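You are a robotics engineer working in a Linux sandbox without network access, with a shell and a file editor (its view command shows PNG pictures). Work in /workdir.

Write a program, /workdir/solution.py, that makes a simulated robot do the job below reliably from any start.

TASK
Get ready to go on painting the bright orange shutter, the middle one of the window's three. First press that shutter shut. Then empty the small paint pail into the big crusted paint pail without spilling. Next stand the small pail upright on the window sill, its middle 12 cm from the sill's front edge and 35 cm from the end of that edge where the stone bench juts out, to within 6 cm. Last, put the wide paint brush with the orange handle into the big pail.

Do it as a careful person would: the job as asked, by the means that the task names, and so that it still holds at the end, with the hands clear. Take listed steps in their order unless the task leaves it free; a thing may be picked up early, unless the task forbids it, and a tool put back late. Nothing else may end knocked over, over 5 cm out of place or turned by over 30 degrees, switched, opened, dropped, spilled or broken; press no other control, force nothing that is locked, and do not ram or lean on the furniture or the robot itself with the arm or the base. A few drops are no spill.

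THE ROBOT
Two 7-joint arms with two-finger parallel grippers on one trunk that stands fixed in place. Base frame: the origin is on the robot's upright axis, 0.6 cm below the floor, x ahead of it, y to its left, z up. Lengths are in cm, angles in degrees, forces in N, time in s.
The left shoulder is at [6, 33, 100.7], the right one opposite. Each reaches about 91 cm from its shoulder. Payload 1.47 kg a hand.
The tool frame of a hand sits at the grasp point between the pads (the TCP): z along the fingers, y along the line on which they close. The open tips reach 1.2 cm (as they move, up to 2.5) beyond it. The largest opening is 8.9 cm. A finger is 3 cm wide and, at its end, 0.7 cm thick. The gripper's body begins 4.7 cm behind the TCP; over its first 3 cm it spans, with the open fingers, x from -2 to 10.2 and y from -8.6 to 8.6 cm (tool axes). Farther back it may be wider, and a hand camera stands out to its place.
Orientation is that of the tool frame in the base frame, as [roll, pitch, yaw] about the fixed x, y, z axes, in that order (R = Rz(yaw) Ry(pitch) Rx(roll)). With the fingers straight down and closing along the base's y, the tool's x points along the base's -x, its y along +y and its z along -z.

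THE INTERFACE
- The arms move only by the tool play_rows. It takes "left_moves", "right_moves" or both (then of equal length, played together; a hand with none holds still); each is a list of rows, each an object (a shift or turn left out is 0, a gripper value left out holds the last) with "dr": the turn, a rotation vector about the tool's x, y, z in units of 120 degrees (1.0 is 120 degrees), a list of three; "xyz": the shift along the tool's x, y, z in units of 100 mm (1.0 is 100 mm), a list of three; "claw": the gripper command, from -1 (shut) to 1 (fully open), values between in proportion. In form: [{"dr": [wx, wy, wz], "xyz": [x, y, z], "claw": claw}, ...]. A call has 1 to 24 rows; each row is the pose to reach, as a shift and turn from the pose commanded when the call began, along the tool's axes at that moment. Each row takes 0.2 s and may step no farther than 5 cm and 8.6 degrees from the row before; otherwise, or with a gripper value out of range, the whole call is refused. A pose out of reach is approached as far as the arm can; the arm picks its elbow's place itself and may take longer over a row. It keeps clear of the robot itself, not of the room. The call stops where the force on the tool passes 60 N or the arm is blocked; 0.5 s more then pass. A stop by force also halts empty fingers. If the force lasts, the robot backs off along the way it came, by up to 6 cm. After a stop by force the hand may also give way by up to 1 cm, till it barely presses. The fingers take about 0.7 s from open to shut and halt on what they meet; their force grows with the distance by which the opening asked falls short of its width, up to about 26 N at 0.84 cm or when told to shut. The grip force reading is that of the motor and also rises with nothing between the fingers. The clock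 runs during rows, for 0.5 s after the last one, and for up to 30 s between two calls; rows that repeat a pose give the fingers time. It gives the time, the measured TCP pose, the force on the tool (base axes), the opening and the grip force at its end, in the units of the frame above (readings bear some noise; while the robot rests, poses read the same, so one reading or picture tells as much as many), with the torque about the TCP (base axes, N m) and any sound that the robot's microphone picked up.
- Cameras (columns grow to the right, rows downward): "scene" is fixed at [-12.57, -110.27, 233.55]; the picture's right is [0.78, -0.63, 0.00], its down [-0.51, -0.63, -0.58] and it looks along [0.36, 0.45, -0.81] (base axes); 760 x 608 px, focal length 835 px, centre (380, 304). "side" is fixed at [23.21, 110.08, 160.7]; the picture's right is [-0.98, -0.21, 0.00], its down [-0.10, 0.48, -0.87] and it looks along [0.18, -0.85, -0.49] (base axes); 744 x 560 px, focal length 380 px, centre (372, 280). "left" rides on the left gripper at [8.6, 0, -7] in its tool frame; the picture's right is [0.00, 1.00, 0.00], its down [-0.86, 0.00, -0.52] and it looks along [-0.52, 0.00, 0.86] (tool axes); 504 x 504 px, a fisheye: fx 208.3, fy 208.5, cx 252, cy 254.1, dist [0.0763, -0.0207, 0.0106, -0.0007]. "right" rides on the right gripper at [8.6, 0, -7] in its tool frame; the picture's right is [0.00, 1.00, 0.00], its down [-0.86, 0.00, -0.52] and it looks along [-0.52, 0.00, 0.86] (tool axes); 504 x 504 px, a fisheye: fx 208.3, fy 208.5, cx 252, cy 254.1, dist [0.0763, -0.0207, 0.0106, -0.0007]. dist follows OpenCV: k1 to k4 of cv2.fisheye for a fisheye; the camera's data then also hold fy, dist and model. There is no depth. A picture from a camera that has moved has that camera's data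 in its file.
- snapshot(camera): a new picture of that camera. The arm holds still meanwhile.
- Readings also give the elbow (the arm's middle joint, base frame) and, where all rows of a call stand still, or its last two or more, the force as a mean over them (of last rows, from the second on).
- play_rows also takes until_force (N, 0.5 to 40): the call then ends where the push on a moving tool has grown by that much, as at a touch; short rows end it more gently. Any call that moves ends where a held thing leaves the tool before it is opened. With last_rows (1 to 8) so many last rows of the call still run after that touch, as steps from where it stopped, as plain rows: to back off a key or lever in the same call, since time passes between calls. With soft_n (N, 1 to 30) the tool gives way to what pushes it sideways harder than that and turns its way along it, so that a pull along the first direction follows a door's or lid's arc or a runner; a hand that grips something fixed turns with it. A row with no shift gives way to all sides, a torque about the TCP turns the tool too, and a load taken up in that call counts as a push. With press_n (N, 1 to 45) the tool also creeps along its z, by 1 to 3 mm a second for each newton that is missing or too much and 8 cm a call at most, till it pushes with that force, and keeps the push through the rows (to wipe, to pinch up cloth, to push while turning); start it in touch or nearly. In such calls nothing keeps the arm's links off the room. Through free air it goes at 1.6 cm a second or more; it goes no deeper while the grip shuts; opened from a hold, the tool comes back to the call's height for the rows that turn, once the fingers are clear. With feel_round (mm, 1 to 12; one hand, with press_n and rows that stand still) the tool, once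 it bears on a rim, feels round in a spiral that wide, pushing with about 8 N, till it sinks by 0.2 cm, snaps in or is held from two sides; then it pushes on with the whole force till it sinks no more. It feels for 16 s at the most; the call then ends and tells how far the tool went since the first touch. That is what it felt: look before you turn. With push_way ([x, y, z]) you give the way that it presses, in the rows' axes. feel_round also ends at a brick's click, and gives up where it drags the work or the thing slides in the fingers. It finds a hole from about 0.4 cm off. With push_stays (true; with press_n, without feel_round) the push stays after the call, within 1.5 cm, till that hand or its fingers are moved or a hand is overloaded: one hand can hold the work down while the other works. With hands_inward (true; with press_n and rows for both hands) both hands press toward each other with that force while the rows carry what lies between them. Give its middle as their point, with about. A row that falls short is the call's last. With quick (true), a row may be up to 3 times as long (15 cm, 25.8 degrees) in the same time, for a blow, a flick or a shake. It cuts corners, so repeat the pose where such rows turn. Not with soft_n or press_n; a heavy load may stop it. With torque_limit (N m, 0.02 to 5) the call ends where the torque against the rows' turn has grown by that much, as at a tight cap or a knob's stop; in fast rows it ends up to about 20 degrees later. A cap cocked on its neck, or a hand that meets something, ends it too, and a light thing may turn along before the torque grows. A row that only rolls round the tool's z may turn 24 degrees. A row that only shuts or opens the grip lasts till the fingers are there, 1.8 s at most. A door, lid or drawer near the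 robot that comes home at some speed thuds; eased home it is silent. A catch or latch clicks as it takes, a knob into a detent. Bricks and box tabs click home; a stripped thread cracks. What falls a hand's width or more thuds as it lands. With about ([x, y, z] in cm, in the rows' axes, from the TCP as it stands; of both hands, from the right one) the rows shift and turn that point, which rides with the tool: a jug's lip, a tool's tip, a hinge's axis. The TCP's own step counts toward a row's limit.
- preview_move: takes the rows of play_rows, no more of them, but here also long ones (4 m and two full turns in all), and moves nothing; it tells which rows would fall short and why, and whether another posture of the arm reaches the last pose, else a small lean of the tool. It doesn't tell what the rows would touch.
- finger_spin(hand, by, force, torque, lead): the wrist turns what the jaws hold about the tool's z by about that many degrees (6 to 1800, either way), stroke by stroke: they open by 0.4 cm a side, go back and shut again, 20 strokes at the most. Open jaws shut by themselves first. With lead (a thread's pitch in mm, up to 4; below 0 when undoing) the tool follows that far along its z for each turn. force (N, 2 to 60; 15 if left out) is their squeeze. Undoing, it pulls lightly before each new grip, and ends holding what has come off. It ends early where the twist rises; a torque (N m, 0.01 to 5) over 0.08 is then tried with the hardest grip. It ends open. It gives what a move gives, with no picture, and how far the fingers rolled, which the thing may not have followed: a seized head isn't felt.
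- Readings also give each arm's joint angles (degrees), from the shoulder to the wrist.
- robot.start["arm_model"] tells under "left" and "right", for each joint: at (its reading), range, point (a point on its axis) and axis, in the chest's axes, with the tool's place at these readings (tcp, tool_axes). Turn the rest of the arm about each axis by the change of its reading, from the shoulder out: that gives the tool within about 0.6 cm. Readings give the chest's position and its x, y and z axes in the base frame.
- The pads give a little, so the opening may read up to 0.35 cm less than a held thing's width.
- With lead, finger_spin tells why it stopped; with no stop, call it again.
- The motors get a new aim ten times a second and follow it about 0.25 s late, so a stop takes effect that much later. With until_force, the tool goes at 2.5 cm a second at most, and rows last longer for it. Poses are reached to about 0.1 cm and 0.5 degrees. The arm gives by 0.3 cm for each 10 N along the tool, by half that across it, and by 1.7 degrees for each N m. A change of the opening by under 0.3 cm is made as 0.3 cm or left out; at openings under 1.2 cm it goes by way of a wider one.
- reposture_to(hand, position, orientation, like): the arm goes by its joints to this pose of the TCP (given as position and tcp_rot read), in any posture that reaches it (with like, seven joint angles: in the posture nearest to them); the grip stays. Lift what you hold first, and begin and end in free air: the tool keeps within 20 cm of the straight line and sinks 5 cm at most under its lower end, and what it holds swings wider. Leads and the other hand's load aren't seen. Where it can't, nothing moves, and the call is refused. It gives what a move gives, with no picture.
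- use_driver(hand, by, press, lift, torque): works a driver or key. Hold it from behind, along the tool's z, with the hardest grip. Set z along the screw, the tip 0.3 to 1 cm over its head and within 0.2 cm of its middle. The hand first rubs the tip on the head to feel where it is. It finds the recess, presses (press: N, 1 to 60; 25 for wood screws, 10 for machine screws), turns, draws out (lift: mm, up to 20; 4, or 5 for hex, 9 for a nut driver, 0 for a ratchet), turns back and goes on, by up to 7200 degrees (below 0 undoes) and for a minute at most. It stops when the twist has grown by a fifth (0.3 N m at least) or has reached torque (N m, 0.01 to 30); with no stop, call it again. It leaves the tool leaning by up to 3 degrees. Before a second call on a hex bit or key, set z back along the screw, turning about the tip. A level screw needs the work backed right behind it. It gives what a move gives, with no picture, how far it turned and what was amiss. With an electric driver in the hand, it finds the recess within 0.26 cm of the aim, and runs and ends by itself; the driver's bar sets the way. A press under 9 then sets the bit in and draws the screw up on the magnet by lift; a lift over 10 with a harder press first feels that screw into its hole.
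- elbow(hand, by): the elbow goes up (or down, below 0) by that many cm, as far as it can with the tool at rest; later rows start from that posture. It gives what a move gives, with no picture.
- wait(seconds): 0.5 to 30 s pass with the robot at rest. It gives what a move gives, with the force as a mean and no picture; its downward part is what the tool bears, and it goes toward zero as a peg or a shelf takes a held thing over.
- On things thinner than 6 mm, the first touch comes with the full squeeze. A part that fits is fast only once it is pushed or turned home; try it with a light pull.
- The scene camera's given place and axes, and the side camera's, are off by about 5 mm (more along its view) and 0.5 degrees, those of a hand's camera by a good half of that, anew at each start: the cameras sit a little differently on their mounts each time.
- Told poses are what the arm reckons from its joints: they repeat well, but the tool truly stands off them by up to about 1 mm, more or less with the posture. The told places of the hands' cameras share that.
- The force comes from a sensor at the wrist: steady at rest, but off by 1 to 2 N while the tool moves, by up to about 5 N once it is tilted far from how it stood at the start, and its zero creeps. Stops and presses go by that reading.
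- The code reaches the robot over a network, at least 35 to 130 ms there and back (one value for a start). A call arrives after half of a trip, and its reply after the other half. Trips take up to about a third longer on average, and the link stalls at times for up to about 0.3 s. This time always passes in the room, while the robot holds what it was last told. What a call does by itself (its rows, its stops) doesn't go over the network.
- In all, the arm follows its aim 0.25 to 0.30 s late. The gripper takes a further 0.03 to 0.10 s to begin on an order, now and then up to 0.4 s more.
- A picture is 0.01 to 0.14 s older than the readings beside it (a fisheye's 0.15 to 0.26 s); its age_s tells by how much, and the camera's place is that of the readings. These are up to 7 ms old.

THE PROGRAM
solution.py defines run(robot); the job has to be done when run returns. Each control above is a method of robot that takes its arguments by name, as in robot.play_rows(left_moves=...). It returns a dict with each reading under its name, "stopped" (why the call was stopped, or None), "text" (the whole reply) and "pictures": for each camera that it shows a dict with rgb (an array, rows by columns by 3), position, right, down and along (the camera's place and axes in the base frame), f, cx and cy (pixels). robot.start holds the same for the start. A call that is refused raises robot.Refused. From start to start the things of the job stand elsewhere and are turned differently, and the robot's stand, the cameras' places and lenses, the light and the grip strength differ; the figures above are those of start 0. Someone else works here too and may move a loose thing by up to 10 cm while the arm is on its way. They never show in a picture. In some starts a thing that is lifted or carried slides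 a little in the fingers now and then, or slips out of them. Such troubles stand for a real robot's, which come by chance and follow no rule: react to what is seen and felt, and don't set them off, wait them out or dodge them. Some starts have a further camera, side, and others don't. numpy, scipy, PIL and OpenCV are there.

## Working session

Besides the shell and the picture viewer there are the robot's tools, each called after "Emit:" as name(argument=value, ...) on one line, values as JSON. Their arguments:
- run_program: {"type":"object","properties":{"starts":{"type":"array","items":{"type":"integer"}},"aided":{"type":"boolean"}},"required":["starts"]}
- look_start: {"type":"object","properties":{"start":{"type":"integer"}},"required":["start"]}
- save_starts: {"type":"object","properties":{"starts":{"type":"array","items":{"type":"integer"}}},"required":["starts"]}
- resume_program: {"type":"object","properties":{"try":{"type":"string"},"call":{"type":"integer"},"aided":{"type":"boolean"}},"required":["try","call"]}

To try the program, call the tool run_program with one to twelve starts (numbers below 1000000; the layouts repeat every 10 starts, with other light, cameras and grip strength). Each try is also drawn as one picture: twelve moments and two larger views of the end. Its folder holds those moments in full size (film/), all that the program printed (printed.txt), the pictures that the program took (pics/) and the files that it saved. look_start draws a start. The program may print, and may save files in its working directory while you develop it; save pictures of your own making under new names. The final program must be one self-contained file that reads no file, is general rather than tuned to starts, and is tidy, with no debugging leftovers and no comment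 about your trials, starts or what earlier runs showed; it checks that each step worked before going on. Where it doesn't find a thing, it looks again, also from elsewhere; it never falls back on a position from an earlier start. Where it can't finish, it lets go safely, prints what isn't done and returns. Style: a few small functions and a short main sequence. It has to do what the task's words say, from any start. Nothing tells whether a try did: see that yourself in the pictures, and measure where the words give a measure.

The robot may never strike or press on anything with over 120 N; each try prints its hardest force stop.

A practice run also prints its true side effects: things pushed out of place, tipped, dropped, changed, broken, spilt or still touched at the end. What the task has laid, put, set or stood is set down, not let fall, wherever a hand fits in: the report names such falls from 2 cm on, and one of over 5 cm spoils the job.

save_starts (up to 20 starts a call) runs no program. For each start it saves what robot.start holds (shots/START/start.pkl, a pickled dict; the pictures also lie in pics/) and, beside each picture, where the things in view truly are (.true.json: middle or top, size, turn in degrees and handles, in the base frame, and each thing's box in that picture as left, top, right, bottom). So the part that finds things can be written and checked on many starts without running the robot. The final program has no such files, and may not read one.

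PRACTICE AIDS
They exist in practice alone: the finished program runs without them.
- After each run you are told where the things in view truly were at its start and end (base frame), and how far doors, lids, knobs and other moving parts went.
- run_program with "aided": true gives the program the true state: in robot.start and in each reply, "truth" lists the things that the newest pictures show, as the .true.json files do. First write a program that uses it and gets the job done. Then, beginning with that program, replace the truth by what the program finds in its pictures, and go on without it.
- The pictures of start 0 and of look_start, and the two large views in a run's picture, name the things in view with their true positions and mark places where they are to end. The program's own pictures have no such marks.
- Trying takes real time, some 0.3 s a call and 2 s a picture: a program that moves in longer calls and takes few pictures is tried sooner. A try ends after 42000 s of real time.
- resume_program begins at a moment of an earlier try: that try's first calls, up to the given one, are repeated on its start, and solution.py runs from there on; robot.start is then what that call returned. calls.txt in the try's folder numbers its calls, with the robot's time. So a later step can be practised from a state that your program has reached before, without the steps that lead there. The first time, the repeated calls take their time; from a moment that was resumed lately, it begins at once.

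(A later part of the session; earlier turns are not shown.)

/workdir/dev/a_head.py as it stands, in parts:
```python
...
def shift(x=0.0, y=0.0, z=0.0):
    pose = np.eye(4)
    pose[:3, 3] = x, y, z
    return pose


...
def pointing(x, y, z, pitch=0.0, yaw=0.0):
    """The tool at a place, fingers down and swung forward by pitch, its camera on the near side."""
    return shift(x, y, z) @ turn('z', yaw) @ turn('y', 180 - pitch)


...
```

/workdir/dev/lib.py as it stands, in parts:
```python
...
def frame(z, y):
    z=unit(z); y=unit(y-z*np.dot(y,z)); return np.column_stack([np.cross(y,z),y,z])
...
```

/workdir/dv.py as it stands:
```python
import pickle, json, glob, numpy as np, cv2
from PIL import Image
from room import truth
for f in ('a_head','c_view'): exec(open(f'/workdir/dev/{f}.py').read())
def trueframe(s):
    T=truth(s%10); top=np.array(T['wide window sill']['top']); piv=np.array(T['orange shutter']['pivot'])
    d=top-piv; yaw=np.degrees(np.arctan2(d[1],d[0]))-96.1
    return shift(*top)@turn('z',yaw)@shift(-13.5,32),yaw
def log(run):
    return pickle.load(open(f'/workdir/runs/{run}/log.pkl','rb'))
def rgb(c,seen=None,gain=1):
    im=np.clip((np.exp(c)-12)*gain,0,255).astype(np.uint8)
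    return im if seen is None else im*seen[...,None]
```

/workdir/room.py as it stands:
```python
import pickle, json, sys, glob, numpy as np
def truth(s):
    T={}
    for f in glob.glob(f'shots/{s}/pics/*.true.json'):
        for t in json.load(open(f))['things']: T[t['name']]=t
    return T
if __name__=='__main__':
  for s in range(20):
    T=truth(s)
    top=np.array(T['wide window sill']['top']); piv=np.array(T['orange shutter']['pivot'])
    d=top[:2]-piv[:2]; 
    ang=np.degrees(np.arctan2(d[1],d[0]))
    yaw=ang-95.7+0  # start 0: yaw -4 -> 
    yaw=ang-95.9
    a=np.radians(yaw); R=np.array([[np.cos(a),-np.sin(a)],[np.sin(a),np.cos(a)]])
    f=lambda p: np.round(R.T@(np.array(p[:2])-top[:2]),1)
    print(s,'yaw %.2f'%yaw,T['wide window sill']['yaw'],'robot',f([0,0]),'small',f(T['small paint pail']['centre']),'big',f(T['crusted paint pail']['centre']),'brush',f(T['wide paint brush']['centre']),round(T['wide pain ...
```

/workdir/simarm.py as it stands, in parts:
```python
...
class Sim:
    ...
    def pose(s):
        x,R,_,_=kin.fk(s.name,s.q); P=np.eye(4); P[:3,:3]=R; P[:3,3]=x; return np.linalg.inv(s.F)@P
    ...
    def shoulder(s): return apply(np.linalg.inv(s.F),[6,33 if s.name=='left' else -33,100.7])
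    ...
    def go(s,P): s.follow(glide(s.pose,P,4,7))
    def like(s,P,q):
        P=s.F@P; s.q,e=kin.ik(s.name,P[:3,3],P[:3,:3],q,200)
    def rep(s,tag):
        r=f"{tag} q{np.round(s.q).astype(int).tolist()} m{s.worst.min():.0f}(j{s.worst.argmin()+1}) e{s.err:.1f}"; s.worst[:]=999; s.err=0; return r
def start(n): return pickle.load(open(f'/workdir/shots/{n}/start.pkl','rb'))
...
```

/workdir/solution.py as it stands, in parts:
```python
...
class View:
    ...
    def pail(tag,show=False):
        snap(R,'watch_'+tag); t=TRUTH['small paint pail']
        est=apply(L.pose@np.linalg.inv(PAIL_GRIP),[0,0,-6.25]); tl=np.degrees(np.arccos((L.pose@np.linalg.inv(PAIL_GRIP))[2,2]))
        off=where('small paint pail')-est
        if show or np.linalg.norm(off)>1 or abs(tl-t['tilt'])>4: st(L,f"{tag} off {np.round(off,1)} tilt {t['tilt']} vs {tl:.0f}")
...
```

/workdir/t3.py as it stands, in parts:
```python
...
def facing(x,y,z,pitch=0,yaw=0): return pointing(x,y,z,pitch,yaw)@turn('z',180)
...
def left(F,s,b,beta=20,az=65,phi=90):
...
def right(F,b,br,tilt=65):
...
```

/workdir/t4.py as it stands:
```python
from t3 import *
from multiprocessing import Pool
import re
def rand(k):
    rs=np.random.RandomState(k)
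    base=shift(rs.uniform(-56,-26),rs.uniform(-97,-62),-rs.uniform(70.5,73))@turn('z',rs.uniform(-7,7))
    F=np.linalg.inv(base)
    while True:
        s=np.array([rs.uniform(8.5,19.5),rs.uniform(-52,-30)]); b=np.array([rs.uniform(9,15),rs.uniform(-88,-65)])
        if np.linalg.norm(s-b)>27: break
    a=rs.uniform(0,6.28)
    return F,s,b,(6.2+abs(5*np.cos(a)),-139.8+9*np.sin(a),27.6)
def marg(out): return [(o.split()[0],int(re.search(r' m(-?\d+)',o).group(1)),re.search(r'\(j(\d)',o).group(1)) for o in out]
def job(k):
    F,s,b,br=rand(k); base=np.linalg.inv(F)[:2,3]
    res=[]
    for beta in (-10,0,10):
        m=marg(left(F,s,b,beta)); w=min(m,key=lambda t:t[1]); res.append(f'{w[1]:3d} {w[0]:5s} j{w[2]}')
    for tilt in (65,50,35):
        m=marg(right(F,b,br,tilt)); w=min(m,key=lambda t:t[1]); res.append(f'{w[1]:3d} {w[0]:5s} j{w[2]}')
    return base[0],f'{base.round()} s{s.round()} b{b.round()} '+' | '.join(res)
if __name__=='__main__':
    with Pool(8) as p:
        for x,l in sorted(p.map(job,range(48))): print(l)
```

```bash
cd /workdir && cat > t5.py <<'E'
from t4 import *
def job(k):
    F,s,b,br=rand(k); base=np.linalg.inv(F)[:2,3]; sh=Sim('left',start(0),F).shoulder[:2]
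    res=[]
    for beta,phi in ((0,90),(15,90),(30,90),(40,90),(15,75),(30,75)):
        m=marg(left(F,s,b,beta,65,phi)); w=min(m,key=lambda t:t[1]); res.append(f'{w[1]:3d} {w[0]:5s} j{w[2]}')
    d=np.linalg.norm(b-sh)
    return d,f'd{d:.0f} ds{np.linalg.norm(s-sh):.0f} {sh.round()} s{s.round()} b{b.round()} '+' | '.join(res)
if __name__=='__main__':
    with Pool(2) as p:
        for x,l in sorted(p.map(job,range(48))): print(l)
E
OMP_NUM_THREADS=1 timeout 570 python3 t5.py
```

```text
d39 ds39 [-22. -48.] s[ 15. -37.] b[ 10. -71.]  15 goal  j4 |   4 goal  j4 |   2 grasp j4 |   2 grasp j4 |   4 goal  j4 |   2 grasp j4
d40 ds42 [-24. -61.] s[ 12. -39.] b[ 11. -79.]  22 grasp j4 |  13 grasp j4 |   7 grasp j4 |   4 grasp j4 |  13 grasp j4 |   7 grasp j4
d40 ds33 [-20. -53.] s[ 10. -39.] b[ 12. -78.]   6 grasp j4 |   2 grasp j4 |   2 grasp j2 |   2 grasp j2 |   2 grasp j4 |   2 grasp j2
d41 ds47 [-28. -50.] s[ 17. -34.] b[ 10. -67.]  27 goal  j4 |  15 goal  j4 |   4 goal  j4 |   2 goal  j4 |  15 goal  j4 |   4 goal  j4
d41 ds39 [-23. -58.] s[ 12. -40.] b[ 11. -81.]  17 grasp j4 |   7 grasp j4 |   2 grasp j4 |   2 grasp j4 |   7 grasp j4 |   2 grasp j4
d42 ds42 [-26. -54.] s[ 13. -40.] b[ 13. -68.]  24 goal  j4 |  13 grasp j4 |   2 grasp j4 |   2 grasp j4 |  13 grasp j4 |   2 grasp j4
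d44 ds44 [-29. -63.] s[  9. -41.] b[ 14. -74.]  24 grasp j4 |  15 grasp j4 |   8 grasp j4 |   6 grasp j4 |  15 grasp j4 |   8 grasp j4
d44 ds45 [-27. -45.] s[ 17. -41.] b[ 10. -68.]  23 goal  j4 |  12 goal  j4 |   2 goal  j4 |   2 grasp j4 |  12 goal  j4 |   2 goal  j4
d45 ds47 [-28. -47.] s[ 18. -35.] b[ 13. -65.]  27 goal  j4 |  15 goal  j4 |   5 goal  j4 |   2 goal  j4 |  15 goal  j4 |   6 goal  j4
d46 ds51 [-30. -55.] s[ 19. -42.] b[ 13. -70.]  33 goal  j4 |  22 goal  j4 |  13 goal  j4 |   8 goal  j4 |  22 goal  j4 |  21 grasp j4
d47 ds31 [-17. -46.] s[ 13. -42.] b[  9. -84.]   5 goal  j2 |   2 grasp j4 |   2 grasp j2 |   2 grasp j2 |   2 grasp j4 |   2 grasp j2
d48 ds53 [-36. -63.] s[ 13. -45.] b[ 10. -74.]  43 grasp j4 |  33 grasp j4 |  25 grasp j4 |  23 grasp j4 |  33 grasp j4 |  25 grasp j4
d48 ds35 [-21. -44.] s[ 13. -49.] b[ 13. -78.]  15 goal  j4 |   4 goal  j4 |   2 grasp j4 |   2 grasp j1 |   4 goal  j4 |   2 grasp j4
d50 ds52 [-36. -62.] s[ 13. -45.] b[ 12. -74.]  43 grasp j4 |  33 grasp j4 |  23 grasp j4 |  21 grasp j4 |  33 grasp j4 |  23 grasp j4
d50 ds54 [-39. -63.] s[ 10. -39.] b[ 10. -73.]  47 grasp j4 |  36 grasp j4 |  30 grasp j4 |  25 grasp j7 |  36 grasp j4 |  30 grasp j4
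d52 ds43 [-25. -44.] s[ 17. -44.] b[ 10. -82.]  22 goal  j4 |  10 goal  j4 |   2 goal  j4 |   2 grasp j4 |  10 goal  j4 |   2 goal  j4
d52 ds42 [-29. -41.] s[ 12. -31.] b[  9. -78.]  10 p120  j2 |  15 grasp j4 |   2 grasp j4 |   2 grasp j4 |   4 p120  j2 |   2 grasp j4
d53 ds32 [-19. -40.] s[ 12. -36.] b[ 15. -81.]   9 p120  j2 |   2 grasp j4 |   2 grasp j2 |   2 grasp j2 |   2 grasp j4 |   2 grasp j2
d53 ds48 [-28. -51.] s[ 19. -44.] b[ 15. -83.]  27 goal  j4 |  16 goal  j4 |   6 goal  j4 |   2 p120  j6 |  16 goal  j4 |   6 goal  j4
d54 ds47 [-34. -39.] s[ 13. -38.] b[ 12. -67.]  32 goal  j4 |  26 goal  j4 |  12 goal  j4 |   4 goal  j4 |  26 goal  j4 |  12 goal  j4
d55 ds52 [-34. -54.] s[ 17. -50.] b[ 13. -82.]  38 goal  j4 |  27 goal  j4 |  21 goal  j4 |   2 p120  j6 |  27 goal  j4 |  21 goal  j4
d56 ds59 [-45. -55.] s[ 12. -39.] b[  9. -68.]  55 grasp j4 |  47 grasp j4 |  37 grasp j4 |  31 grasp j7 |  47 grasp j4 |  37 grasp j4
d57 ds63 [-46. -63.] s[ 13. -41.] b[  9. -77.]  63 grasp j4 |  55 grasp j4 |  47 grasp j4 |  33 grasp j7 |  55 grasp j4 |  47 grasp j4
d57 ds39 [-23. -45.] s[ 16. -47.] b[ 15. -88.]  17 goal  j4 |   6 goal  j4 |   2 goal  j4 |   2 grasp j4 |   6 goal  j4 |   2 goal  j4
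d58 ds56 [-38. -46.] s[ 17. -38.] b[ 13. -75.]  38 goal  j4 |  32 goal  j4 |  25 goal  j4 |  14 goal  j4 |  32 goal  j4 |  21 goal  j5
d59 ds46 [-31. -37.] s[ 15. -40.] b[ 12. -77.]  29 goal  j4 |  22 goal  j4 |   8 goal  j4 |   2 p120  j2 |  22 goal  j4 |   8 goal  j4
d60 ds55 [-40. -31.] s[ 15. -36.] b[  9. -66.]  42 goal  j4 |  41 goal  j4 |  28 goal  j4 |   2 p120  j3 |  41 goal  j4 |  27 goal  j4
d60 ds41 [-24. -30.] s[ 11. -52.] b[ 12. -79.]  25 goal  j4 |  17 goal  j4 |   2 p120  j2 |   2 p120  j5 |  18 goal  j4 |   2 goal  j4
d60 ds43 [-31. -38.] s[ 12. -31.] b[ 12. -81.]  11 p120  j2 |  20 grasp j4 |   2 goal  j3 |   2 grasp j4 |   5 p120  j2 |   6 grasp j4
d62 ds47 [-36. -39.] s[ 10. -50.] b[ 10. -80.]  33 goal  j4 |   4 p120  j2 |   9 p120  j6 |   2 p120  j2 |  29 goal  j4 |  12 p120  j2
d62 ds52 [-34. -39.] s[ 18. -32.] b[ 10. -83.]  19 p120  j2 |  25 p120  j2 |   2 p120  j3 |   2 p120  j2 |  10 p120  j2 |  19 goal  j4
d62 ds61 [-43. -45.] s[ 18. -48.] b[ 11. -77.]  48 goal  j4 |  43 goal  j4 |   8 p120  j2 |  18 p120  j6 |  43 goal  j4 |  31 goal  j4
d63 ds57 [-47. -47.] s[ 10. -45.] b[ 11. -72.]  52 grasp j4 |  48 grasp j4 |  10 p120  j2 |   2 p120  j3 |  48 grasp j4 |  32 p120  j2
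d63 ds57 [-41. -49.] s[ 16. -41.] b[ 15. -79.]  45 goal  j4 |  38 goal  j4 |  27 goal  j4 |   2 goal  j7 |  38 goal  j4 |  27 goal  j4
d64 ds44 [-35. -32.] s[  9. -37.] b[ 11. -76.]  34 grasp j4 |  12 p120  j2 |  14 grasp j4 |   2 p30   j3 |  29 grasp j4 |  14 grasp j4
d64 ds44 [-33. -31.] s[ 11. -37.] b[ 10. -79.]   2 p120  j2 |  25 p120  j2 |   5 p120  j6 |   5 grasp j4 |  16 p120  j2 |  14 grasp j4
d65 ds52 [-40. -47.] s[ 12. -47.] b[ 13. -84.]  40 p30   j4 |  13 p120  j2 |  21 p120  j6 |   2 p120  j3 |  36 goal  j4 |   2 p120  j2
d66 ds57 [-44. -43.] s[ 12. -33.] b[ 13. -76.]  43 p30   j4 |  23 p120  j2 |   2 goal  j1 |  28 p120  j6 |  45 grasp j4 |  32 goal  j4
d66 ds63 [-44. -38.] s[ 19. -38.] b[ 10. -75.]   2 p120  j2 |  46 goal  j4 |  23 p120  j2 |  11 p120  j6 |  46 goal  j4 |  23 p120  j2
d68 ds56 [-40. -34.] s[ 15. -39.] b[ 10. -79.]   2 p30   j4 |  11 p120  j2 |  18 p120  j6 |   2 p120  j3 |  41 goal  j4 |  14 p120  j2
d68 ds57 [-47. -47.] s[ 10. -47.] b[ 12. -82.]   6 goal  j4 |  28 p120  j2 |  31 p120  j2 |  15 p120  j6 |  48 grasp j4 |  11 p120  j2
d73 ds53 [-40. -35.] s[ 13. -30.] b[ 14. -83.]   2 p30   j4 |   2 p30   j4 |  25 grasp j4 |  18 grasp j4 |   2 p120  j1 |  11 p120  j2
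d74 ds61 [-47. -33.] s[ 14. -39.] b[ 14. -76.]   2 p30   j4 |   2 p120  j1 |  30 p120  j2 |   2 p30   j4 |   2 p120  j4 |  13 p120  j2
d76 ds62 [-45. -30.] s[ 16. -34.] b[ 13. -78.]   2 p30   j4 |   2 p30   j4 |   2 p120  j2 |   2 p30   j4 |   2 p120  j2 |  12 p120  j2
d77 ds59 [-50. -37.] s[  9. -31.] b[ 12. -82.]   2 p30   j4 |   2 p30   j4 |   7 p120  j2 |  29 grasp j7 |   2 p30   j4 |  11 p120  j2
d78 ds55 [-46. -38.] s[  9. -32.] b[ 14. -87.]   2 p30   j4 |   2 p30   j4 |   2 p30   j4 |   2 p120  j2 |   2 p120  j2 |   9 p120  j2
d79 ds69 [-50. -36.] s[ 19. -40.] b[ 12. -86.]   2 p30   j4 |   2 p30   j4 |   2 p120  j2 |   2 p30   j4 |   2 p30   j4 |  18 p30   j4
d82 ds59 [-45. -30.] s[ 11. -49.] b[ 14. -86.]   2 p30   j4 |   2 p120  j4 |   2 p30   j4 |   2 p30   j4 |   2 p30   j4 |   2 p120  j4
```

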